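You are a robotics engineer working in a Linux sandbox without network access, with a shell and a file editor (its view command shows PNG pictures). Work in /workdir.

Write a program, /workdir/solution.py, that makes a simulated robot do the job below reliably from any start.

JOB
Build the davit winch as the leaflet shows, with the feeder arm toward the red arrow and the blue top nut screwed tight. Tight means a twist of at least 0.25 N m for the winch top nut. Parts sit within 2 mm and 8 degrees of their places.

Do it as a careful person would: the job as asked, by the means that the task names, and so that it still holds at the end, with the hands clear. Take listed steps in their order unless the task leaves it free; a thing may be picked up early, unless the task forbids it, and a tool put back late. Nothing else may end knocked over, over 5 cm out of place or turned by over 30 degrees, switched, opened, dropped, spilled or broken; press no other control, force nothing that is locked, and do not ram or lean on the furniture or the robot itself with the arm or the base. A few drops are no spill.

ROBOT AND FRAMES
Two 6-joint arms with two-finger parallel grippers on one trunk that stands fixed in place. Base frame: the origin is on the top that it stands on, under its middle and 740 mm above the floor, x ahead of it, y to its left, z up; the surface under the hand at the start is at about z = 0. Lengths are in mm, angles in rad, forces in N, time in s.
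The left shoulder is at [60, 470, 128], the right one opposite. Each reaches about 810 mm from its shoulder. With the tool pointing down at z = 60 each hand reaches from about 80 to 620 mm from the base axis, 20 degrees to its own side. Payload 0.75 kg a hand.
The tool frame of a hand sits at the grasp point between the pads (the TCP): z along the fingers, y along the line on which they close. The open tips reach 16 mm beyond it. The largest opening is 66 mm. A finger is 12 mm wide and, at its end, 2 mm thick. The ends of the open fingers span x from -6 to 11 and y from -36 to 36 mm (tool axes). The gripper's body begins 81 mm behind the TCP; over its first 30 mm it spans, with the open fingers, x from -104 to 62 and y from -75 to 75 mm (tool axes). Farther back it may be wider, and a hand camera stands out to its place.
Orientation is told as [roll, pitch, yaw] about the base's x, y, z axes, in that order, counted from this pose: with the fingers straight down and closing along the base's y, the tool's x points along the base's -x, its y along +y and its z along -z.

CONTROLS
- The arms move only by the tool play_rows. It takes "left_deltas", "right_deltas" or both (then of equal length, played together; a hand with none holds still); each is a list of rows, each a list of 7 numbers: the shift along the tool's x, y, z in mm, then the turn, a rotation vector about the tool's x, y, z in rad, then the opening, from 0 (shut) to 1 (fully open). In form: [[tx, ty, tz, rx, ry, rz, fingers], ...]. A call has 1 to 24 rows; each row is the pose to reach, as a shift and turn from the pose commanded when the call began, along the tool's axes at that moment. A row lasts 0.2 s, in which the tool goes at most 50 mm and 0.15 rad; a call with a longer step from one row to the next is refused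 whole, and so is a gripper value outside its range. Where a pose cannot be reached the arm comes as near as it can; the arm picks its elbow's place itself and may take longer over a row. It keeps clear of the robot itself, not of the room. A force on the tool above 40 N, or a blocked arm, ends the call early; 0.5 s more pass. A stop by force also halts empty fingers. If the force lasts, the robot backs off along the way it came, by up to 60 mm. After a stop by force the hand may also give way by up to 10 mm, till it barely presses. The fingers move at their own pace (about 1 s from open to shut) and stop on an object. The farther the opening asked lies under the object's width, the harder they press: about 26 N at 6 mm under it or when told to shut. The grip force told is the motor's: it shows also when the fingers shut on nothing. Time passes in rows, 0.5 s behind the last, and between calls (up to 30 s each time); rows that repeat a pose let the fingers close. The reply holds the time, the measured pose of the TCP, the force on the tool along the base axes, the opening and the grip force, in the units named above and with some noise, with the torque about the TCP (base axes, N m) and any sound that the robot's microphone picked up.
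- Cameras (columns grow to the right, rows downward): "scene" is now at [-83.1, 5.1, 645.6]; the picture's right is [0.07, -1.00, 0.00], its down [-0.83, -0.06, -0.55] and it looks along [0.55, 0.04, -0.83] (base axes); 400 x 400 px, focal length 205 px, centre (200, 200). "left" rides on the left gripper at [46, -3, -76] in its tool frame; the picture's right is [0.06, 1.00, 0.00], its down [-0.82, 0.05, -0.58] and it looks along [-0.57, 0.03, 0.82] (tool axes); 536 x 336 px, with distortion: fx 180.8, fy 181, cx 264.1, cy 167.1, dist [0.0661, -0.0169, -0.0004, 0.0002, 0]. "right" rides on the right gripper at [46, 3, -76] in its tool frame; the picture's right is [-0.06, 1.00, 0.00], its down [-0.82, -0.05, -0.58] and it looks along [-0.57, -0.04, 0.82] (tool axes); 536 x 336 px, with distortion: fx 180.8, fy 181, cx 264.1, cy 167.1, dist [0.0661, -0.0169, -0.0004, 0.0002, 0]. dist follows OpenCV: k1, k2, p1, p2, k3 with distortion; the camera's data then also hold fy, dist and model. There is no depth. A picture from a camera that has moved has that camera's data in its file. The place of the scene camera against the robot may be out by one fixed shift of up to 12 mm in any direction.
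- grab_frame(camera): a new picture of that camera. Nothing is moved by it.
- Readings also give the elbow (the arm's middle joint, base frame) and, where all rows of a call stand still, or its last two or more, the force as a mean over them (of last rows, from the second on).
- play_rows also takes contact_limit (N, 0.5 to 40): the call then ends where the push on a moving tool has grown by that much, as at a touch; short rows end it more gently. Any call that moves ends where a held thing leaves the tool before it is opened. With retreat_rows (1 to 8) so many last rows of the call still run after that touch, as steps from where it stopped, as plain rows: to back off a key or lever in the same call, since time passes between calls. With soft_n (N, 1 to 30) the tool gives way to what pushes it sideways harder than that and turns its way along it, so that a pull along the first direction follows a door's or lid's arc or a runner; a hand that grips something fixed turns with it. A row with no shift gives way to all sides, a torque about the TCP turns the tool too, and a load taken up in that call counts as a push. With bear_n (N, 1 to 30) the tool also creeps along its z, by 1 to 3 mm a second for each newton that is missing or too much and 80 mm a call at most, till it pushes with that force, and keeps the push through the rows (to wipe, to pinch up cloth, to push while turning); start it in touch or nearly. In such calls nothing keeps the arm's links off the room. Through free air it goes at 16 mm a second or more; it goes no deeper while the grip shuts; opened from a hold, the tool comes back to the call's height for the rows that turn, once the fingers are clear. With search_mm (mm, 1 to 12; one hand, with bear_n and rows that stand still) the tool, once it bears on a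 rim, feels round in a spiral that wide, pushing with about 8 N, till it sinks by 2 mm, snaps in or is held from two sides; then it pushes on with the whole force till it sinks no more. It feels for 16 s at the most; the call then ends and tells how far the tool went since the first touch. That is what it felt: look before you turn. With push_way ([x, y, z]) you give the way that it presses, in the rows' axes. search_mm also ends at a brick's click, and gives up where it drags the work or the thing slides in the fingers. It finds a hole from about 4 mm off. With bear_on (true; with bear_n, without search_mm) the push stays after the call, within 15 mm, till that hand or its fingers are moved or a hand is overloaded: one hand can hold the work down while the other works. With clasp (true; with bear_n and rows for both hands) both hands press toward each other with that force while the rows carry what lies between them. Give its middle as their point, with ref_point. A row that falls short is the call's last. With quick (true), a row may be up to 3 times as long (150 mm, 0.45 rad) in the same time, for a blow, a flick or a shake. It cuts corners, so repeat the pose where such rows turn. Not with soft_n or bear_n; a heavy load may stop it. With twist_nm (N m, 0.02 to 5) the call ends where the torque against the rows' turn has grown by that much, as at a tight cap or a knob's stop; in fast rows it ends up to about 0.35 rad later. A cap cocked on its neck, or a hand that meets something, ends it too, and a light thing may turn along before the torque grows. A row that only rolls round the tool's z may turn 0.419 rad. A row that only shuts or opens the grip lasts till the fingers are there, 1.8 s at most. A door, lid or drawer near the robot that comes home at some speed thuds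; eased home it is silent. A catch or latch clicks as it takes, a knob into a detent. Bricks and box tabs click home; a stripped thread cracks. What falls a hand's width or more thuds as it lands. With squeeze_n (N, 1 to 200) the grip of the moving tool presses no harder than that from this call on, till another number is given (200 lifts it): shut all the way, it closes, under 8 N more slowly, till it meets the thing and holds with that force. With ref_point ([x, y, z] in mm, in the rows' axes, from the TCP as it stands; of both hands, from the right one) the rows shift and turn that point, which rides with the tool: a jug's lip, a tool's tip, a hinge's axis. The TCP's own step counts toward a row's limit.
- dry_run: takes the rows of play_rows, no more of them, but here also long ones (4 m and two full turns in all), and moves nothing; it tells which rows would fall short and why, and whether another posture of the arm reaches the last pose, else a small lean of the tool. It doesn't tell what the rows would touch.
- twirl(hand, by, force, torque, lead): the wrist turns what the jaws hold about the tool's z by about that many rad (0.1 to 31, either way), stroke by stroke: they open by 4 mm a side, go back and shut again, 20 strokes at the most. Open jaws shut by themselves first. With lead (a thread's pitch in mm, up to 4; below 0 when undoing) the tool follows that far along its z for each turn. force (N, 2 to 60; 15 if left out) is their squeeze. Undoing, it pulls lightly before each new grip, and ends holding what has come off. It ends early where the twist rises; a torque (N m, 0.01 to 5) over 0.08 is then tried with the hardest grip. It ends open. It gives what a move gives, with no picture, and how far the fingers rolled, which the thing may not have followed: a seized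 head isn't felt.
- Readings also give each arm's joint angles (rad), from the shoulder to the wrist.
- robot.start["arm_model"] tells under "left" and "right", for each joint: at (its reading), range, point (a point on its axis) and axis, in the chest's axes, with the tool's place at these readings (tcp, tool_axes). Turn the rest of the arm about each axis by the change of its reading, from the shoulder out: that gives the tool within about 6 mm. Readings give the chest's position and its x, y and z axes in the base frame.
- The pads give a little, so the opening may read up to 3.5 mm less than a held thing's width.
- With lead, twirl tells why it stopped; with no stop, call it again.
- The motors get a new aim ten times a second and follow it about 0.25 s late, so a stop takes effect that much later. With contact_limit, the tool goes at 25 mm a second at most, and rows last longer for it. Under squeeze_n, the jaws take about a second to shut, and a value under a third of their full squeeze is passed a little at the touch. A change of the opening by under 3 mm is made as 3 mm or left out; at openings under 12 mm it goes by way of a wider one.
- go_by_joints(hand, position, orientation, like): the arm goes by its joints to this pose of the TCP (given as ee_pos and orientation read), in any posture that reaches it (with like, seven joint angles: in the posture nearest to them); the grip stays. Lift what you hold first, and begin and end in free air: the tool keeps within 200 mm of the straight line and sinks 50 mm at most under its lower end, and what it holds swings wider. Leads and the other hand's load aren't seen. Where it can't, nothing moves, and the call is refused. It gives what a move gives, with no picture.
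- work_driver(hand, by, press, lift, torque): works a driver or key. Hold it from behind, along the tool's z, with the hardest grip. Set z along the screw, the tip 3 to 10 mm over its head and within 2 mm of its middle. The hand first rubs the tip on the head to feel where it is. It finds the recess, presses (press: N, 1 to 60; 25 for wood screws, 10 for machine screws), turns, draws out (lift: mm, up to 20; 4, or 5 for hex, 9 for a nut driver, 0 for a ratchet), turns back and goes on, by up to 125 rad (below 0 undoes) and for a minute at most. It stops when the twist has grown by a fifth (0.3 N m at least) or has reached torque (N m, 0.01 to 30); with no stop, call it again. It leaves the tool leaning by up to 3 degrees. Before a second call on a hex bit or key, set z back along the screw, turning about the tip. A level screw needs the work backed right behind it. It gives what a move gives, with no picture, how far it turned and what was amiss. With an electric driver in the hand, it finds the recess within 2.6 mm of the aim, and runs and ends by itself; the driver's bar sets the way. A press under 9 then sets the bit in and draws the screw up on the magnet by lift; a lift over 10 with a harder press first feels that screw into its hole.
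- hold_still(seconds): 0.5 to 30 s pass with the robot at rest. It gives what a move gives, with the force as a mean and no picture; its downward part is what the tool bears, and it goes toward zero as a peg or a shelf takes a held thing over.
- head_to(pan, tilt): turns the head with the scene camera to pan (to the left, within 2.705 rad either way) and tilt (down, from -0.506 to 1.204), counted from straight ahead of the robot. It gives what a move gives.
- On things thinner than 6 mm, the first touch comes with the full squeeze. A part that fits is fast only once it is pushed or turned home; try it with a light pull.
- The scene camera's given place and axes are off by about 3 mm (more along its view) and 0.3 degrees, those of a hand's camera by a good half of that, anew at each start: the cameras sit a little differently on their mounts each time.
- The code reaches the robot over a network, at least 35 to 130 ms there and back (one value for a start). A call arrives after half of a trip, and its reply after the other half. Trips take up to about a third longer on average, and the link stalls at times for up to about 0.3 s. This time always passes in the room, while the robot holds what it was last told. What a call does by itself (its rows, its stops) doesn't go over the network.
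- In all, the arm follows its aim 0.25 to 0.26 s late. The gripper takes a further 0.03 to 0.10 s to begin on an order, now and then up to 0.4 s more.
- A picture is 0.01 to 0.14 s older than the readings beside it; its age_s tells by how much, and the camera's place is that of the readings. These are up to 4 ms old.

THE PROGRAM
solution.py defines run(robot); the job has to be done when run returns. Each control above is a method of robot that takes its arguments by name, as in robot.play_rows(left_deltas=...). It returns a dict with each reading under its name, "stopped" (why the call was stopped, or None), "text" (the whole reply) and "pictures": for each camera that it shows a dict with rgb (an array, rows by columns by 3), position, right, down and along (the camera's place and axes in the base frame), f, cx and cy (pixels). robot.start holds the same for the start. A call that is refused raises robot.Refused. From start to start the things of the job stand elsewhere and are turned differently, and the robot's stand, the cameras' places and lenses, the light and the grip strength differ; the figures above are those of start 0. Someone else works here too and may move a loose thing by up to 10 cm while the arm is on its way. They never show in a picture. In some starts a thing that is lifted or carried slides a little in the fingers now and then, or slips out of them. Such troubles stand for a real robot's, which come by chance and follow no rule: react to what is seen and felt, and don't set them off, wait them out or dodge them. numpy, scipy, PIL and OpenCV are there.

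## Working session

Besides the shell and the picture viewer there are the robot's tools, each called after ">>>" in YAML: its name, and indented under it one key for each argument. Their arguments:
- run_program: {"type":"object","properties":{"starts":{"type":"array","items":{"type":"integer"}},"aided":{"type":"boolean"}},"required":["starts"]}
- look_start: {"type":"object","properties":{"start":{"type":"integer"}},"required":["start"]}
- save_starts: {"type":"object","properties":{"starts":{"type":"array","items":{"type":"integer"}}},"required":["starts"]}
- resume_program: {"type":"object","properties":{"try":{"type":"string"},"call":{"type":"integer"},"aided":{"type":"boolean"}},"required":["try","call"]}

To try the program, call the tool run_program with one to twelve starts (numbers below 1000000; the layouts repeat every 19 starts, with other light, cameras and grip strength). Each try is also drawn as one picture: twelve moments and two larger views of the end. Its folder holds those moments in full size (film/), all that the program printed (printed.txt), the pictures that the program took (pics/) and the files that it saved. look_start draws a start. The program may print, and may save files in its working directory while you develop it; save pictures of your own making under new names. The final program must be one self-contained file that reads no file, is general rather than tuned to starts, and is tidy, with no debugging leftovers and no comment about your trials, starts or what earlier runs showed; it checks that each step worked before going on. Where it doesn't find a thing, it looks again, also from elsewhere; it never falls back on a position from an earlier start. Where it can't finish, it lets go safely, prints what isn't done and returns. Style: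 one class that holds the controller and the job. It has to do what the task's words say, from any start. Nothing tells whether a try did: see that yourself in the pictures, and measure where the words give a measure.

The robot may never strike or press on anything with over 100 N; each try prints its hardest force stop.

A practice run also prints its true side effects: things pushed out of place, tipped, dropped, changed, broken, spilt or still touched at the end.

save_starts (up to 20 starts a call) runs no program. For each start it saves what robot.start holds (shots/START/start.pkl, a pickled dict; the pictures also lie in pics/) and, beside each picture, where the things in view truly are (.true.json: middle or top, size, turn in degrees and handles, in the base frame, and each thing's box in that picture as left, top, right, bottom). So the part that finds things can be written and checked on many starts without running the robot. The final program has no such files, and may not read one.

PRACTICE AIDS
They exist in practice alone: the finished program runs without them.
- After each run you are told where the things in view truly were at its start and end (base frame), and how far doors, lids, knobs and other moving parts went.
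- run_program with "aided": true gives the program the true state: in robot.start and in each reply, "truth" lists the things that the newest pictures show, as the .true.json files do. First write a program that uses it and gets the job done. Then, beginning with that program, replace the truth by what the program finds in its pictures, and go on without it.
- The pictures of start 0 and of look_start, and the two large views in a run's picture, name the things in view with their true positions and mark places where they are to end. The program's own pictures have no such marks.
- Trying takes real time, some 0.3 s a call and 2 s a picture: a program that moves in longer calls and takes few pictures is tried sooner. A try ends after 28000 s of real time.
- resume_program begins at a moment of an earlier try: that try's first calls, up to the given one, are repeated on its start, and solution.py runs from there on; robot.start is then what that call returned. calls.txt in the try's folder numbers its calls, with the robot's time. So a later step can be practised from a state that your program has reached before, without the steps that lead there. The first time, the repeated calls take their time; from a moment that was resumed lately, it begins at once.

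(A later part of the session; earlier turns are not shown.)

```bash
cd /workdir; cat src/g_look.py
```

```text
    # ------------------------------------------------------------ looking

    def look(self, arm):
        """A picture from this hand, with the fingers blotted out."""
        view = make_view(self.robot.grab_frame(camera=arm.name)['pictures'][arm.name])
        arm.read = view.read = view.camera @ inverse(arm.given)
        view.joints = arm.q
        view.camera = self.tool(arm) @ arm.mount
        mask_fingers(view, arm.mount, arm.gap)
        return view

    def adopt(self, arm, view, fit):
        arm.errors, arm.doubt = fit.errors, fit.doubt
        view.camera = self.tool(arm) @ arm.mount

    def sight_pedestal(self, arm, view, first=None):
        """Refines the arm's errors from the pedestal. False if it doesn't show well enough."""
        back = inverse(self.pedestal)
        covers = [(*apply(back, (x, y, 0))[:2], *rest) for x, y, *rest in self.parts_bulk(arm.held)]
        reaches = (6, 4, 3, 2, 2) if first is None else (12, 9, 6, 4, 3, 2, 2)
        fit = observe(arm, view, lambda eye: pedestal_outline(eye, covers), self.pedestal, reaches, (0.55, 30), first)
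        if fit is None or fit.oddness > 8:
            return False
        self.adopt(arm, view, fit)
        return True

    def outline_of(self, part, place, holder=()):
        """The part's outline, less what other things hide of it at this place."""
        others = [row for row in self.room(part).cylinders[1:]
                  if not (holder and norm(row[:2] - place[:2, 3]) < 5)]

        def outline(eye):
            edges = part_outline(part.form, eye, holder)
            return edges[~behind(apply(place, edges[:, :3]), apply(place, eye), others, 0.8)]
        return outline

    def fit_part(self, arm, view, part, place, doubt=None):
        """Fits a part that stands upright about here; with doubt, whatever was seen of it before is set aside."""
        if doubt:
            watch_anew(arm, part.form, doubt)
        return observe(arm, view, self.outline_of(part, place, part.holder), place, (4, 3, 2, 1.5), (0.45, 10),
                       form=part.form)

    def settle(self, arm, view, part, fit):
        self.adopt(arm, view, fit)
        yaw, period = yaw_of(part.place), part.form.period
        part.place = upright(fit.place[:3, 3], yaw + (period and wrap(yaw_of(fit.place) - yaw, period)))

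    def spot_again(self, arm, view, part, half):
        """Finds the part within half of where it was last seen. False if it isn't there."""
        fits = []
        for hit in spot_part(view, part.form, part.place[:2, 3], half, part.place[2, 3], 2):
            fit = self.fit_part(arm, view, part, hit.place, 2.5)
            if fit and hit.match + fit.support > 0.95:
                fits.append(fit)
        if fits:
            self.settle(arm, view, part, max(fits, key=lambda fit: fit.support))
        return bool(fits)

    def follow_part(self, arm, part):
        """Looks at the part that the hand is nearing."""
        view = self.look(arm)
        self.sight_pedestal(arm, view)
        fit = self.fit_part(arm, view, part, part.place)
        if fit and fit.oddness < 5 and fit.support > 0.6:
            self.settle(arm, view, part, fit)
        elif not self.spot_again(arm, view, part, 8):
            raise Setback('the part is not where it was')

    def fit_grip(self, arm, view, shift, turn, reaches):
        """Fits the held part between the fingers, where it can slide and tip but not move sideways."""
        form = arm.held.form
        carry = adjoint(inverse(arm.grip) @ pose(p=PADS))
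        spread = carry @ spread_of((shift, 0.05 + shift / 6, shift), (turn / 6, turn, turn / 6)) @ carry.T
        spread += spread_of(0.01, (1e-4, 1e-4, 3 * turn if 0 < form.period < TURN else turn / 2))
        expected = inverse(arm.mount) @ arm.grip @ arm.illusion
        total = spread + depth_doubt(form, expected)
        fit = fit_outline(view, self.outline_of(arm.held, self.tool(arm) @ arm.grip), expected, total, reaches)
        fit.grip = arm.grip @ from_vector(spread @ np.linalg.solve(total, to_vector(inverse(expected) @ fit.pose)))
        return fit

    def holds(self, arm):
        return arm.held is not None and arm.gap > 0.4 * min(hold.width for hold in arm.held.form.holds)

    def check_hold(self, arm):
        if not self.holds(arm):
            raise Setback('it slipped out of the fingers')

    def watch(self, arm, fresh=False):
        """Looks how the held part sits in the fingers, and where the hand is against the pedestal."""
        self.check_hold(arm)
        view = self.look(arm)
        fit = self.fit_grip(arm, view, *((0.5, 0.01, (4, 3, 2, 1.5)) if fresh else (0.05, 0.001, (2, 1.5))))
        slid = self.fit_grip(arm, view, 3.0, 0.12, (8, 6, 4, 3, 2, 1.5))
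        if slid.support > fit.support + 0.2 and slid.count > fit.count + 5:
            fit, fresh = slid, True
        if fresh and fit.support > 0.5:
            arm.grip, arm.illusion = fit.grip, inverse(fit.grip) @ arm.mount @ fit.pose
        blot(view, apply(fit.pose, part_points(arm.held.form)), 5)
        return self.sight_pedestal(arm, view)

    def seen_at(self, arm, part, place):
        """Whether the hand's camera shows the part at this place on the pedestal."""
        view = self.look(arm)
        self.sight_pedestal(arm, view)
        expected = inverse(view.camera) @ place
        fit = fit_outline(view, self.outline_of(part, place), expected, spread_of((0.7, 0.7, 2), 0.01), (5, 4, 3, 2, 1.5))
        off = to_vector(inverse(expected) @ fit.pose)
        return fit.support > 0.45 and fit.count > 14 and norm(off[:2]) < 2.5 and abs(off[2]) < 3

    def is_seated(self, arm, part, place):
        """Looks for the part at this place: from where the hand is, then from elsewhere."""
        if self.seen_at(arm, part, place):
            return True
        for option in vantages(self.room(), arm, place[:3, 3] + part.form.height * UP, 190)[:6:5]:
            if self.try_travel(arm, option.tool) and self.seen_at(arm, part, place):
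                return True
        return False

    # ------------------------------------------------------------ finding the things

    def view_scene(self, picture):
        """Finds pedestal, mat and leaflet, to about a centimetre; the pedestal's yaw up to quarter turns."""
        view = make_view(picture)
        place, match = spot_pedestal(view, (350, 0), 300, np.radians(np.arange(0, 90, 10)))
        if match < 0.5:
            return False
        edges = np.vstack([loop(PLATE, PLATE_TOP, 9, 0.06), rim(60, 34.7)])
        place = view.camera @ fit_outline(view, lambda eye: edges, inverse(view.camera) @ place,
                                          spread_of((8, 8, 3), (0.005, 0.005, 0.1)), (3, 2, 1.5)).pose
        self.pedestal = upright([*place[:2, 3], 0], yaw_of(place))
        self.mat = spot_mat(view, self.pedestal)
        self.leaflet, match = spot_leaflet(view, self.mat)
        return match > 0.4

    def find_bench(self):
        pan, tilt = self.reply['head pan, tilt']
        seen = self.view_scene(self.reply['pictures']['scene'])
        for by in (0.0, 0.3, -0.3):
            if not seen:
                self.reply = self.robot.head_to(pan=pan + by, tilt=min(1.2, tilt + 0.1))
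                seen = self.view_scene(self.robot.grab_frame(camera='scene')['pictures']['scene'])
        if not seen:
            raise Setback('the pedestal and the leaflet were not found')
        for arm in self.arms:
            self.regain(arm)
            self.park(arm)
        self.view_scene(self.robot.grab_frame(camera='scene')['pictures']['scene'])

    def calibrate(self, arm, quarters):
        """Learns the camera's place from the fingers, and the arm's errors from several views of the pedestal."""
        view = make_view(self.robot.start['pictures'][arm.name])
        fit = fit_outline(view, lambda eye: finger_outline(66), inverse(arm.given), spread_of((1.3, 1.3, 2), 0.002),
                          (12, 7, 4, 2, 2), frame=np.eye(4))
        if fit.support > 0.6:
            arm.mount = inverse(fit.pose)
        options = vantages(self.room(), arm, self.pedestal[:3, 3] + 60 * UP, 250)
        visited, good = [], 0
        while options and good < 3 and len(visited) < 7:
            option = min(options, key=lambda option: option.cost - 5 * min(
                [norm(to_vector(inverse(option.tool) @ tool)[3:]) for tool in visited] + [0.8]))
            options = [other for other in options if other is not option]
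            visited.append(option.tool)
            if not self.try_travel(arm, option.tool):
                continue
            view = self.look(arm)
            if good:
                good += self.sight_pedestal(arm, view)
                continue
            yaws = yaw_of(self.pedestal) + np.radians([90 * k + off for k in range(quarters) for off in (-5, 0, 5)])
            place, match = spot_pedestal(view, self.pedestal[:2, 3], 45, yaws)
            if match > 0.6:
                turn = round(wrap(yaw_of(place) - yaw_of(self.pedestal)) / (TURN / 4)) * TURN / 4
                self.pedestal = self.pedestal @ pose(rot(2, turn))
                good += self.sight_pedestal(arm, view, place)
        if not good:
            raise Setback(f'the {arm.name} hand does not see the pedestal')

    def mat_cells(self, step, margin):
        xs, ys = [np.linspace(margin - half, half - margin, round(2 * (half - margin) / step) + 1) for half in self.mat.half]
        cells = apply(self.mat.place, block(xs, ys, (0,)))
        x, y, _ = apply(inverse(self.pedestal), cells).T
        return cells[(abs(x) > 90) | (abs(y) > 85)]

    def covered(self, view, cells):
        """Which of these points show well in the view."""
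        eye = view.camera[:3, 3]
        local = apply(inverse(view.camera), cells)
        near = (norm(local) < 320) & (eye[2] - cells[:, 2] > 0.6 * norm(local)) & (local[:, 2] > 0)
        for offset in block((-15, 15), (-15, 15), (0,)):
            near &= in_sight(view, pixels_of(view, cells + offset))
        return near & ~behind(cells, eye, self.room().cylinders[1:], 5)

    def spot_kinds(self, arm, view, kinds, cells):
        """What looks like parts of these kinds among the cells."""
        centre = (cells.min(0) + cells.max(0))[:2] / 2
        half, found = norm(cells[:, :2] - centre).max() + 25, []
        for kind in kinds:
            form = SHAPES[kind]
            for hit in spot_part(view, form, centre, half, form.rests, 4):
                part = Record(kind=kind, form=form, place=hit.place, holder=form.holder)
                near = norm(cells[:, :2] - hit.place[:2, 3]).min() < 35
                fit = self.fit_part(arm, view, part, hit.place, 2.5) if near else None
                if fit and hit.match + fit.support > 1.0:
                    part.place = upright([*fit.place[:2, 3], form.rests], yaw_of(fit.place))
                    part.score = hit.match + fit.support
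                    found.append(part)
        return found

    def sift(self, candidates, wanted):
        """The best candidates that don't overlap; a small part is easily mistaken in a large one."""
        chosen = []
        for part in sorted(candidates, key=lambda part: -part.score - 0.012 * min(part.form.radius, 25)):
            room_for = sum(other.kind == part.kind for other in chosen) < wanted.count(part.kind)
            taken = np.array(self.parts_bulk() + [MAST] + [row for other in chosen for row in bulk_of(other)])
            if room_for and (norm(taken[:, :2] - part.place[:2, 3]) > taken[:, 2] + 0.7 * part.form.radius).all():
                chosen.append(part)
        return chosen

    def survey(self, wanted, around=None):
        """Looks over the mat, or first around a point, till parts of all these kinds are found."""
        cells = self.mat_cells(25, 20)
        self.floor = TALLEST
        worth = np.ones(len(cells)) if around is None else np.exp(-norm(cells - around) / 70)
        room, options, candidates, chosen = self.room(), [], [], []
        for arm in self.arms:
            lens = self.look(arm)
            for target in self.mat_cells(110, 55):
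                for option in vantages(room, arm, target, 235)[:6:5]:
                    lens.camera = option.tool @ arm.mount
                    options.append(Record(arm=arm, tool=option.tool, cost=option.cost, shows=self.covered(lens, cells)))
        while options and worth.any() and (len(chosen) < len(wanted) or min(part.score for part in chosen) < 1.15):
            best = max(options, key=lambda option: worth @ option.shows / (4 + option.cost + 4 * option.arm.parked))
            options = [option for option in options if option is not best]
            if not worth @ best.shows:
                break
            if not self.try_travel(best.arm, best.tool):
                continue
            view = self.look(best.arm)
            self.sight_pedestal(best.arm, view)
            shows = self.covered(view, cells)
            worth[shows] = 0
            sure = [part.kind for part in chosen if part.score > 1.4]
            if shows.any():
                kinds = {kind for kind in wanted if sure.count(kind) < wanted.count(kind)}
                candidates += self.spot_kinds(best.arm, view, sorted(kinds), cells[shows])
                chosen = self.sift(candidates, wanted)
        self.loose += chosen
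        self.floor = MAT
```

```bash
cd /workdir; cat src/f_motion.py; cat src/e_plan.py
```

```text
from e_plan import *  #DEV


class Setback(Exception):
    """A step didn't go as it should."""


class Winch:
    """The controller of both arms, and the job."""

    def __init__(self, robot):
        self.robot = robot
        self.reply = robot.start
        self.arms = [self.make_arm(name) for name in ('left', 'right')]
        self.pedestal = self.leaflet = self.mat = None
        self.loose, self.fitted, self.holders = [], [], []
        self.floor = TALLEST

    # ------------------------------------------------------------ moving

    def make_arm(self, name):
        arm = arm_dimensions(self.reply['arm_model'][name], np.array(self.reply['chest position'], float))
        arm.name, arm.held, arm.opening, arm.parked = name, None, 66.0, False
        arm.errors, arm.doubt = np.zeros(len(ERROR_SPREAD)), np.diag(ERROR_SPREAD ** 2)
        arm.lags, arm.lag_doubt = USUAL_LAGS.copy(), np.array([np.diag(row ** 2) for row in LAG_SPREAD])
        arm.q = np.array(self.reply[name + '_joint angles'])[[0, 1, 3, 4, 5, 6]]
        self.read(arm)
        arm.command = arm.read
        arm.given = arm.mount = inverse(arm.read) @ camera_pose(self.reply['pictures'][name])
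        return arm

    def read(self, arm):
        turn = Rotation.from_euler('xyz', self.reply[arm.name + '_orientation']).as_matrix()
        arm.read = pose(turn @ POINTING_DOWN, self.reply[arm.name + '_ee_pos'])
        arm.gap = self.reply[arm.name + '_finger_gap']
        q = joints_for(arm, arm.read)
        if q is not None:
            forget(arm, q - arm.q)
            arm.q = q

    def tool(self, arm):
        """Where the tool truly is."""
        return true_pose(arm, arm.q, arm.read)[0]

    def regain(self, arm):
        """Makes the present pose the commanded one, where it isn't known what was last commanded."""
        arm.command = arm.read
        try:
            self.reply = self.robot.go_by_joints(
                hand=arm.name, position=self.reply[arm.name + '_ee_pos'],
                orientation=self.reply[arm.name + '_orientation'], like=self.reply[arm.name + '_joint angles'])
        except self.robot.Refused:
            return
        self.read(arm)

    def play(self, arm, poses, **options):
        """Commands these poses, one a row. False if the robot stopped on the way or led the tool by itself."""
        for first in range(0, len(poses), 24):
            back = inverse(arm.command)
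            rows = [[*map(float, to_vector(back @ M)), arm.opening / 66] for M in poses[first:first + 24]]
            try:
                self.reply = self.robot.play_rows(**{arm.name + '_deltas': rows}, **options)
            except self.robot.Refused as refusal:
                raise Setback(f'a move was refused: {refusal}')
            self.read(arm)
            arm.command = poses[first + len(rows) - 1]
            if self.reply['stopped'] or 'search_mm' in options or 'commanded pose' in self.reply['text']:
                self.regain(arm)
                return False
        return True

    def follow(self, arm, path, pace=1.0, learn=True, **options):
        """Leads the joints' readings along this path, commanding ahead by what each joint trails."""
        start, lag = arm.q, arm.q - joints_for(arm, arm.command)
        commands, last, moved = [start - lag], start, np.zeros(6)
        for q in path:
            going = abs(q - last) > (0.0015 if len(path) > 1 else 1e-5)
            step = np.where(going, q - last, 0)
            moved = np.where(step * moved < 0, step, moved + step)
            lag = np.where(going, lag_at(arm, q, np.sign(step)), lag)
            if len(commands) == 1:
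                commands.append(start - lag)
            last = np.where(going, q, last)
            commands.append(last - lag)
        commands = np.array(commands)
        poses = [forward(arm, q)[0] for q in commands]
        steps = np.array([to_vector(inverse(a) @ b) for a, b in zip(poses, poses[1:])])
        length = np.r_[0, np.cumsum(np.maximum(norm(steps[:, :3]) / 40, norm(steps[:, 3:]) / 0.12) / pace + 1e-6)]
        count = math.ceil(length[-1] + min(1.5, 3 * length[-1]))
        speeds = np.minimum(1, (np.minimum(np.arange(count) + 0.3, np.arange(count)[::-1]) + 0.6) / 1.9)
        marks = np.cumsum(speeds) / speeds.sum() * length[-1]
        rows = [forward(arm, [np.interp(mark, length, joint) for joint in commands.T])[0] for mark in marks]
        done = self.play(arm, rows + rows[-1:], **options)
        if done and learn:
            learn_lags(arm, arm.q - commands[-1], moved)
        return done

    def straight(self, arm, goal, pace=0.5, learn=True, **options):
        """Moves the tool along a line to this true pose."""
        start = self.tool(arm)
        way = to_vector(inverse(start) @ goal)
        count = int(max(norm(way[:3]) / 12, norm(way[3:]) / 0.1)) + 1
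        path = [readings_for(arm, start @ from_vector(way * (k + 1) / count)) for k in range(count)]
        if any(q is None for q in path):
            raise Setback('out of reach')
        return self.follow(arm, path, pace, learn, **options)

    def nudge(self, arm, goal, point, learn=True):
        """A short, exact move of a point on the tool. A joint that would have to turn back is spared where it can be."""
        tool = self.tool(arm)
        weights = 1 / np.array([0.4, 0.4, 0.8, 0.012, 0.012, 0.015])
        wanted = weights * np.r_[apply(goal, point) - apply(tool, point), to_vector(goal @ inverse(tool))[3:]]
        if norm(wanted / weights) > 30:
            return self.straight(arm, goal, learn=learn)
        read, points, axes = forward(arm, arm.q)
        J = weights[:, None] * jacobian(pose(p=apply(read, point)), points, axes)
        lag, options = arm.q - joints_for(arm, arm.command), []
        up, down = lag_at(arm, arm.q, 1), lag_at(arm, arm.q, -1)
        for used in np.ndindex((2,) * 6):
            step = np.linalg.lstsq(J * used, wanted, rcond=1e-9)[0]
            play = abs(np.where(step > 0, up, down) - lag)
            options.append((norm(J @ step - wanted) ** 2 + norm(used * norm(J.T) * (0.12 * play + 0.0005)) ** 2, step))
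        return self.follow(arm, [arm.q + min(options, key=lambda option: option[0])[1]], 0.3, learn)

    def relax(self, arm):
        """Stops pressing on anything, without moving."""
        self.play(arm, [forward(arm, arm.q - lag_at(arm, arm.q, 0))[0]])

    def travel(self, arm, goal):
        """Moves the tool to this true pose by a way that is clear of everything."""
        points = hand_points(arm.gap)
        if arm.held:
            points = np.vstack([points, apply(arm.grip, part_points(arm.held.form))])
        path = route(self.room(arm.held), arm, self.tool(arm), goal, points)
        if path is None:
            raise Setback('no free way')
        if not self.follow(arm, [q - joint_errors(arm, q - arm.errors[:6]) @ arm.errors for q in path[1:]]):
            raise Setback('the arm was stopped on its way')

    def try_travel(self, arm, goal):
        try:
            self.use(arm)
            self.travel(arm, goal)
        except Setback:
            return False
        return True

    def rise(self, arm, by):
        self.straight(arm, shifted(self.tool(arm), by * UP), learn=False)

    def set_gap(self, arm, gap):
        arm.opening = min(66.0, gap)
        self.play(arm, [arm.command] * (math.ceil(abs(arm.opening - arm.gap) / 14) + 1))

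    def parts_bulk(self, without=None):
        return self.holders + [row for part in self.loose + self.fitted if part is not without for row in bulk_of(part)]

    def room(self, without=None):
        """What stands in the way of the arms."""
        rows = [MAST] + cylinders_of([tier[1:] for tier in PEDESTAL], self.pedestal) + self.parts_bulk(without)
        for side in (1, -1):
            rows += [(*apply(self.pedestal, (side * SOCKET, 0, 0))[:2], 8.5, DISC_TOP, SOCKET_TOP),
                     (*apply(self.pedestal, (0, side * POCKET, 0))[:2], 10, DISC_TOP, POCKET_TOP)]
        return Record(cylinders=np.array(rows), pedestal=self.pedestal, leaflet=self.leaflet, floor=self.floor)

    def park(self, arm):
        """Takes the hand out of the other's way, to its own side."""
        side = np.sign(arm.shoulder[1])
        if not arm.parked:
            self.travel(arm, pose(tool_axes(0, 0.2), arm.shoulder * (1, 1, 0) + (330, side * 10, 300)))
            arm.parked = True

    def use(self, arm):
        for other in self.arms:
            if other is not arm:
                self.park(other)
        arm.parked = False
from d_find import *  #DEV


# ---------------------------------------------------------------- room for the arms

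MAST = (0, 10, 50, 0, 700)
TILTS = np.radians([0, 10, 20, 28, 36, 44])
HAND_BODY = np.vstack([block((-27, 0, 27), np.linspace(-75, 75, 11), (-77,)),
                       block((-27, 27), np.linspace(-75, 75, 11), (-100,)),
                       block((-104, -88, -72, -57), (-22, 0, 22), (-85, -130)),
                       block((-42, 45, 62), (-20, 0, 20), (-81, -110)), block((-35, 35), (-40, 0, 40), (-135, -170))])


def hand_points(gap):
    """Points on the surface of the gripper, in the tool's frame."""
    z = np.array([15.5, 8, 0, -10, -20, -30, -42, -55, -66])
    far, near = np.interp(-z, (-15.5, 55), (-3, -27)), np.interp(-z, (-15.5, 55), (8.5, 30))
    thick = np.interp(-z, (-15.5, 10, 40, 55), (2.5, 8.5, 23, 32))
    finger = np.vstack([np.c_[x, gap / 2 + y, z] for x in (far, (far + near) / 2, near) for y in (0 * z, thick)])
    return np.vstack([finger, finger * (1, -1, 1), HAND_BODY])


def part_points(form):
    return np.vstack([rim(radius, z, (x, 0), 12)[:, :3] for x, radius, low, high in form.bulk for z in (low, high)])


def cylinders_of(bulk, place):
    """Rows of (x, y, radius, bottom, top) for a thing at this place."""
    return [(*apply(place, (x, 0, 0))[:2], radius, place[2, 3] + low, place[2, 3] + high) for x, radius, low, high in bulk]


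def holder_of(part):
    return cylinders_of([(0, *tier) for tier in part.holder], part.place)


def sunk_depth(holder):
    """How far a part has to be lifted to come free of its holder."""
    return max([max(high, 8) for _, _, high in holder] + [0])


def bulk_of(part):
    return cylinders_of(part.form.bulk, part.place) + holder_of(part)


def beyond(*gaps):
    gaps = np.stack(np.broadcast_arrays(*gaps), -1)
    return norm(np.maximum(gaps, 0)) + np.minimum(gaps.max(-1), 0)


def from_leaflet(leaflet, points):
    along, across, z = apply(inverse(leaflet), points).T
    off = np.c_[across - LEAFLET.ridge, z - LEAFLET.height]
    slopes = np.where(off[:, :1] < 0, LEAFLET.foot, -LEAFLET.foot) - LEAFLET.ridge
    slopes = np.c_[slopes, np.full(len(z), -LEAFLET.height)]
    off -= np.clip((off * slopes).sum(1) / (slopes ** 2).sum(1), 0, 1)[:, None] * slopes
    return beyond(abs(along) - LEAFLET.length / 2, norm(off) * np.where(off[:, 1] > 0, 1, -1))


def clearance(room, points, floor=True):
    """How near these points come to anything in the room."""
    low, high = points.min(0), points.max(0)
    things = room.cylinders
    reach = things[:, 2:3] + 40
    things = things[((things[:, :2] > low[:2] - reach) & (things[:, :2] < high[:2] + reach)).all(1)
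                    & (things[:, 4] > low[2] - 40)]
    x, y, z = apply(inverse(room.pedestal), points).T
    least = min(40.0, beyond(abs(x) - 90, abs(y) - 85, z - PLATE_TOP).min(), low[2] - room.floor if floor else 40.0,
                from_leaflet(room.leaflet, points).min() - 8)
    if len(things):
        radial = np.hypot(points[:, :1] - things[:, 0], points[:, 1:2] - things[:, 1]) - things[:, 2]
        least = min(least, beyond(radial, points[:, 2:] - things[:, 4]).min())
    return least


def from_mast(points):
    return (norm(points[:, :2] - MAST[:2]) - MAST[2]).min()


def link_clearance(room, arm, q):
    """How far the surfaces of upper arm and forearm stay from the leaflet and the mast."""
    _, points, axes = forward(arm, q)
    shoulder, elbow, wrist = points[1:4] + arm.errors[FOOT]
    corner = shoulder + arm.upper * math.cos(arm.bend) * (math.sin(q[1]) * heading(q[0]) + math.cos(q[1]) * UP)
    share = np.linspace(0.1, 1, 24)[:, None]
    points = np.vstack([a + share * (b - a) + side * width * axes[1] for side in (-1, 0, 1)
                        for a, b, width in ((shoulder, corner, 50), (elbow, wrist, 30))])
    return min(from_leaflet(room.leaflet, points).min(), from_mast(points)) - 24


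def strain(room, arm, tool):
    """How awkward this pose is for the arm; infinite if it is out of range or the links have no room."""
    q = joints_for(arm, shifted(tool, -arm.errors[FOOT]))
    if q is None or not 0.3 < q[4] < 2.1 or abs(q[3]) > 1.9 or q[2] < 0.25:
        return math.inf
    if (q < arm.limits[:, 0] + 0.12).any() or (q > arm.limits[:, 1] - 0.12).any():
        return math.inf
    spare = link_clearance(room, arm, q)
    if spare < -16:
        return math.inf
    return (8 * max(0.0, 1 - spare / 25) ** 2 + 8 * max(0.0, 0.8 - q[2]) ** 2 + 0.5 * q[3] ** 2 + 0.05 * q[5] ** 2
            + 8 * max(0.0, q[4] - 1.8) ** 2 + 8 * max(0.0, 0.7 - q[4]) ** 2)


def grasp_pose(form, place, hold, tilt):
    """The tool's pose with the pads across the part's axis and the lowest point of the fingers at their level."""
    R = tool_axes(yaw_of(place) + hold.yaw, tilt)
    tcp = apply(place, (hold.x, 0, 0)) - R @ PADS
    tcp[2] = place[2, 3] + form.level - min((R @ (x, 0, 15.5))[2] for x in (-2, 8.3))
    return pose(R, tcp)


def hold_costs(room, arms, form, place, rise, slack):
    """The cost of each way to hold a part at this place and to move it up by rise: by arm, tilt and hold.

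    It grows as the arm is strained, the fingers are short of room, or the camera can't see the ground.
    """
    costs = np.full((len(arms), len(TILTS), len(form.holds)), math.inf)
    for k, hold in enumerate(form.holds):
        points = np.vstack([hand_points(hold.width), hand_points(min(66, hold.width + slack))[:-len(HAND_BODY)]])
        for a, t in np.ndindex(costs.shape[:2]):
            tool = grasp_pose(form, place, hold, TILTS[t])
            cost = strain(room, arms[a], tool)
            if cost < math.inf:
                cost = max(cost, strain(room, arms[a], shifted(tool, (rise + 25) * UP)))
            if cost < math.inf:
                free = clearance(room, np.vstack([apply(tool, points) + up * UP for up in (0, 12, 30)]), floor=False)
                if free > 1:
                    blind = max(0.0, TILTS[t] - 1.05 + (place[2, 3] + form.level) / 300)
                    costs[a, t, k] = (cost + 6 * max(0.0, 1 - free / 8) ** 2 + 2 * (TILTS[t] - 0.2) ** 2 + 30 * blind
                                      + 8 * max(0.0, 1 - from_mast(apply(tool, points)) / 35) ** 2)
    return costs


def best_leg(form, arms, from_costs, to_costs, goal, gates):
    """The cheapest way to take a part at one place and set it down at the goal, turned as far as it looks the same."""
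    yaws = np.array([hold.yaw for hold in form.holds])
    turns = yaws - yaws[:, None]
    alike = abs(wrap(turns, form.period)) < 1e-6 if form.period else True
    costs = np.where(alike, from_costs[..., :, None] + to_costs[..., None, :], math.inf)
    a, t, i, j = np.unravel_index(costs.argmin(), costs.shape)
    return Record(cost=costs[a, t, i, j], arm=arms[a], tilt=TILTS[t], hold=form.holds[i],
                  goal=goal @ pose(rot(2, turns[i, j])), gates=gates)


def vantages(room, arm, target, distance):
    """Poses of the tool from which its camera has the target well in view, the best first."""
    found, points = [], hand_points(66)
    natural = math.atan2(*(target - arm.shoulder)[1::-1])
    for swing, slope, _ in np.radians(block((-60, -40, -20, 0, 20, 40, 60), (40, 50, 60, 70, 80), (0,))):
        R = tool_axes(natural + swing, math.radians(82) - slope)
        eye = target + distance * (math.sin(slope) * UP - math.cos(slope) * heading(natural + swing))
        tool = pose(R, eye - R @ arm.mount[:3, 3])
        cost = strain(room, arm, tool) + 6 * (slope - 1.2) ** 2
        if cost < 6 and clearance(room, apply(tool, points)) > 19:
            found.append(Record(cost=cost, tool=tool))
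    return sorted(found, key=lambda vantage: vantage.cost)


def route(room, arm, start, goal, points):
    """Joint angles along a free way between two poses of the tool, rising at either end if need be; or None."""
    def sweep(a, b):
        count = int(abs(b - a) @ (600, 600, 450, 150, 200, 80) / 25) + 1
        return a + np.arange(1, count + 1)[:, None] / count * (b - a)

    def free(qs, margin):
        return all(clearance(room, apply(shifted(forward(arm, q)[0], arm.errors[FOOT]), points)) > margin
                   and link_clearance(room, arm, q) > spare for q in qs)

    def column(end):
        steps = [joints_for(arm, shifted(end, -arm.errors[FOOT]))]
        margin = min(6.0, clearance(room, apply(end, points)) - 1.5)
        for rise in range(30, 301, 30):
            higher = joints_for(arm, shifted(end, rise * UP - arm.errors[FOOT]))
            if higher is None or not 0.2 < higher[4] < 2.15 or not free([higher], margin):
                break
            steps.append(higher)
        return steps

    ends = [joints_for(arm, shifted(end, -arm.errors[FOOT])) for end in (start, goal)]
    if ends[0] is None or ends[1] is None:
        return None
    spare = min(10.0, *[link_clearance(room, arm, q) - 2 for q in ends])
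    ups, downs = column(start), column(goal)
    pairs = sorted(np.ndindex(len(ups), len(downs)), key=lambda p: (sum(p), abs(p[0] - p[1])))
    for margin in (18, 9, 3):
        roomy = [[free([q], margin) for q in steps] for steps in (ups, downs)]
        for i, j in pairs:
            across = sweep(ups[i], downs[j])
            if roomy[0][i] and roomy[1][j] and free(across[::3], margin) and free(across, margin):
                return np.array(ups[:i + 1] + list(across) + downs[:j][::-1])
    return None
```

```bash
cd /workdir; cat dev/harness.py | head -150
```

```text
import sys,pickle,time,os,traceback,copy
np.set_printoptions(precision=2,suppress=True,linewidth=200)
OPT=eval('dict(%s)'%CFG)
class Proxy:
    press=told=0
    def __init__(s,r,n=0): s.r=r; s.start=r.start; s.Refused=r.Refused; s.n=n; s.t=0; s.view=None
    def __getattr__(s,k):
        def f(**kw):
            try: rep=getattr(s.r,k)(**kw)
            except s.Refused as e: log('REFUSED',k,str(e)[:300]); raise
            s.press=max(s.press,float(str(rep.get('hardest press of base, trunk or arm so far','0')).split()[0]))
            if s.press>s.told: s.told=s.press; log('PRESS',s.press)
            for a in rep:
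                if 'sound' in a or 'heard' in a or 'micro' in a: log('SOUND',a,rep[a])
            s.n+=1; s.t=rep.get('t',s.t)
            o={a:b for a,b in kw.items() if 'deltas' not in a and a!='camera'}
            if k=='go_by_joints': log('   regain',kw['hand'],np.round(np.array(rep[kw['hand']+'_ee_pos'])-kw['position'],1),rep['stopped'] or '')
            elif k!='grab_frame' and (o or rep.get('stopped') or 'short' in rep['text'] or 'note' in rep['text'].lower()):
                keys=[a for a in rep if a not in('stopped','text','pictures')]
                log('   CALL',k,{a:(np.round(b,2).tolist() if isinstance(b,list) else b) for a,b in o.items()},'| stopped:',rep.get('stopped'),'|',' '.join(l for l in rep['text'].split('\n') if not any(l.startswith(a+':') for a in keys)))
            return rep
        return f
P=None
def log(*a):
    with open('log.txt','a') as f: print('%4d %4.0f'%(P.n,P.t),*a,file=f)
    if a[0].startswith(('END','FAIL')): print(P.n,P.t,*a)
_fit=fit_outline
def fit_outline(view,outline,*a,**k):
    r=_fit(view,outline,*a,**k)
    if hasattr(view,'marks'): view.marks.append((r.pose,outline(inverse(r.pose)[:3,3]),r.support,view.blind.copy(),r.count))
    return r
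_observe=observe
def observe(arm,view,outline,place,spread,*a,**k):
    r=_observe(arm,view,outline,place,spread,*a,**k); observe.last=r; observe.support=view.marks[-1][2] if getattr(view,'marks',None) else 0
    return r
def flush():
    v=P.view; P.view=None
    if v is None or not OPT.get('draw',1): return
    sc=3; im=cv2.resize(v.rgb,None,fx=sc,fy=sc,interpolation=cv2.INTER_CUBIC); im=(255*(im/255.)**.7).astype(np.uint8)
    for i,(M,e,sup,v.blind,_) in enumerate(v.marks):
        if len(v.marks)>8 and sup<.5: continue
        Q=apply(M,e[:,:3]); uv=project(v,Q); ok=(Q[:,2]>15)&in_sight(v,uv)
        for u in uv[ok]: cv2.circle(im,tuple(np.round(((u+.5)*sc-.5)*4).astype(int).tolist()),3,[(0,255,255),(255,0,255),(255,255,0),(0,255,0)][i%4],-1,cv2.LINE_AA,2)
    os.makedirs('ov',exist_ok=True); cv2.imwrite('ov/%04d.jpg'%v.n,im[::-1,::-1,::-1],[1,88])
def deg(a): return np.round(np.degrees(a),1)
class Dev(Winch):
    def snap(s,name):
        d={k:v for k,v in s.__dict__.items() if k not in('robot',)}; d['reply']={k:v for k,v in s.reply.items() if k!='pictures'}
        os.makedirs('st',exist_ok=True); pickle.dump((P.n,d),open('st/%s.pkl'%name,'wb')); log('SNAP',name)
    def look(s,arm):
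        flush(); v=super().look(arm); v.marks=[]; v.n=P.n; P.view=v
        if OPT.get('keep',1):
            os.makedirs('vw',exist_ok=True); d={k:x for k,x in s.__dict__.items() if k not in('robot','reply')}
            pickle.dump((d,arm.name,{k:x for k,x in v.__dict__.items() if k not in('soft','blind')}),open('vw/%04d.pkl'%P.n,'wb'))
        return v
    ped=''
    def sight_pedestal(s,arm,view,first=None):
        a=s.tool(arm); ok=super().sight_pedestal(arm,view,first); r=observe.last
        s.ped='ped %s'%('%.2f/%d odd %.1f d %s'%(r.support,r.count,r.oddness,(s.tool(arm)-a)[:3,3].round(1)) if r else 'none %.2f'%observe.support)
        if not arm.held and s.floor!=MAT: log('  ',arm.name,s.ped)
        return ok
    def settle(s,arm,view,part,fit):
        a=part.place; t=s.tool(arm); super().settle(arm,view,part,fit)
        log('   part %.2f/%d odd %.1f'%(fit.support,fit.count,fit.oddness),'at',part.place[:2,3].round(1),deg(yaw_of(part.place)),'moved',(part.place-a)[:2,3].round(1),'arm',(s.tool(arm)-t)[:3,3].round(1),'|',s.ped)
    def nudge(s,arm,goal,point,*a,**k):
        r=super().nudge(arm,goal,point,*a,**k); t=s.tool(arm)
        if not s.quiet: log('   nudge z %.1f miss'%apply(goal,point)[2],(apply(t,point)-apply(goal,point)).round(1),deg(to_vector(t@inverse(goal))[3:]))
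        return r
    def straight(s,arm,goal,*a,**k):
        r=super().straight(arm,goal,*a,**k); t=s.tool(arm)
        log('   straight z %.1f miss'%goal[2,3],(t-goal)[:3,3].round(1),deg(to_vector(t@inverse(goal))[3:]),'F',s.reply[arm.name+'_force']); return r
    def travel(s,arm,goal,*a,**k):
        r=super().travel(arm,goal,*a,**k); log('   travel',arm.name,goal[:3,3].round(),'miss',(s.tool(arm)-goal)[:3,3].round(1)); return r
    def set_gap(s,arm,gap,**k):
        super().set_gap(arm,gap,**k); log('   gap',round(gap,1),'->',arm.gap,s.reply[arm.name+'_grasp_force'])
    def watch(s,arm,*a,**k):
        g=arm.grip; s.ped=''
        try: return super().watch(arm,*a,**k)
        finally:
            M=inverse(getattr(s,'goal',s.pedestal))@s.tool(arm)@arm.grip
            log('   watch',['%.2f/%d'%(m[2],m[4]) for m in P.view.marks[:2]],'dgrip',(arm.grip-g)[:3,3].round(1),deg(to_vector(arm.grip@inverse(g))[3:]),'off',M[:3,3].round(1),deg(to_vector(M)[3:]),'|',s.ped)
    def feel(s,arm,*a,**k):
        t=s.tool(arm); r=super().feel(arm,*a,**k); log('   FELT',(s.tool(arm)-t)[:3,3].round(1),'level %.1f'%s.level(arm),'F',s.reply[arm.name+'_force']); return r
    def follow(s,arm,path,pace=1.0,learn=True,**k):
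        q0,c0,l0=arm.q,joints_for(arm,arm.command),arm.lags.copy(); r=super().follow(arm,path,pace,learn,**k)
        with open('lags.pkl','ab') as f: pickle.dump(dict(n=P.n,arm=arm.name,q0=q0,c0=c0,q=arm.q,c=joints_for(arm,arm.command),path=np.array(path),lags=l0,ok=r,learn=learn,held=arm.held and arm.held.kind,F=s.reply[arm.name+'_force']),f)
        return r
    def lower(s,arm,goal,level,*a,**k):
        s.quiet=1; super().lower(arm,goal,level,*a,**k); s.quiet=0; M=inverse(goal)@s.tool(arm)@arm.grip
        log('   lower %.1f -> %.1f'%(level,s.level(arm)),M[:2,3].round(1),deg(to_vector(M)[3:]),'F',np.round(s.reply[arm.name+'_force']))
    quiet=0
    def next_leg(s,step):
        t=time.time(); l=super().next_leg(step); part=l.part; s.goal=l.goal
        k=link_clearance(s.room(),l.arm,joints_for(l.arm,shifted(grasp_pose(part.form,part.place,l.hold,l.tilt),-l.arm.errors[FOOT])))
        log('PLAN',part.kind,l.arm.name,'cost %.1f link %.0f tilt'%(l.cost,k),deg(l.tilt),'yaw',deg(wrap(yaw_of(part.place)+l.hold.yaw)),deg(wrap(yaw_of(l.goal)+l.hold.yaw)),'from',part.place[:2,3].round(),'to',l.goal[:3,3].round(),'%.1fs'%(time.time()-t)); return l
    def put(s,arm,goal,*a,**k):
        s.goal=goal; return super().put(arm,goal,*a,**k)
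    def seen_at(s,arm,part,place):
        r=super().seen_at(arm,part,place); m=P.view.marks[-1]
        log('SEEN' if r else 'UNSEEN',part.kind,'%.2f/%d'%(m[2],m[4]),(inverse(place)@P.view.camera@m[0])[:3,3].round(1),s.ped); return r
    def recover(s,leg,part):
        log('SETBACK',part.kind,sys.exc_info()[1]); s.snap('r%04d'%P.n); r=super().recover(leg,part); log('RECOVERED',r); return r
    def roll(s,arm,angle,*a,**k):
        q=arm.q[5]; r=super().roll(arm,angle,*a,**k)
        log('   roll %.2f did %.2f'%(angle,arm.q[5]-q),r,'tip',((s.tool(arm)-s.pedestal)[:3,3]-15.5*UP).round(1),'lean',deg(lean_of(s.tool(arm)@pose(POINTING_DOWN))),'twist %.2f'%s.twist(arm),'gap',arm.gap); return r
    def pull_tight(s,arm,idle):
        s.tw=[]; r=super().pull_tight(arm,idle); log('TIGHT',r,np.round(s.tw,2),'gap',arm.gap); return r
    tw=[]
    def twist(s,arm):
        t=super().twist(arm); s.tw.append(t); return t
    def tighten(s,nut):
        s.k=18; s.snap('18'); super().tighten(nut)
    def fit(s,step):
        s.k=[st is step for st in STEPS].index(True); s.snap('%02d'%s.k); super().fit(step)
    def survey(s,*a,**k):
        n=len(s.loose); r=super().survey(*a,**k)
        for p in s.loose[n:]: log('   found',p.kind,p.place[:2,3].round(1),deg(yaw_of(p.place)),'%.2f'%p.score)
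        return r
    def calibrate(s,arm,*a):
        super().calibrate(arm,*a); log('CAL',arm.name,(arm.errors[:11]*1000).round(),arm.errors[11:14].round(1),'ped',s.pedestal[:2,3].round(1),deg(yaw_of(s.pedestal)),'leaflet',s.leaflet[:2,3].round())
def run(robot):
    global P
    P=Proxy(robot); t0=time.time()
    try:
        if 'resume' in OPT:
            x=pickle.load(open('/workdir/runs/'+OPT['resume'],'rb'))
            P.n,d=x if len(x)==2 else (int(OPT['resume'][-8:-4]),dict(x[0],reply={}))
            w=Dev.__new__(Dev); w.__dict__.update(d); w.robot=P
            for p in w.loose+w.fitted: p.form=SHAPES[p.kind]
            if 'code' in OPT: globals()['w']=w; exec(open('/workdir/dev/'+OPT['code']).read(),globals()); return
            for k in range(OPT.get('first',w.k),OPT.get('upto',18)): w.fit(STEPS[k])
            if OPT.get('upto',18)==18: w.tighten(w.fitted[-1])
            w.leave()
        else: Dev(P).build()
    except Exception as e: log('TRACE',traceback.format_exc()[-1500:]); log('FAIL',repr(e))
    finally: flush(); log('END wall %.0f'%(time.time()-t0))
```

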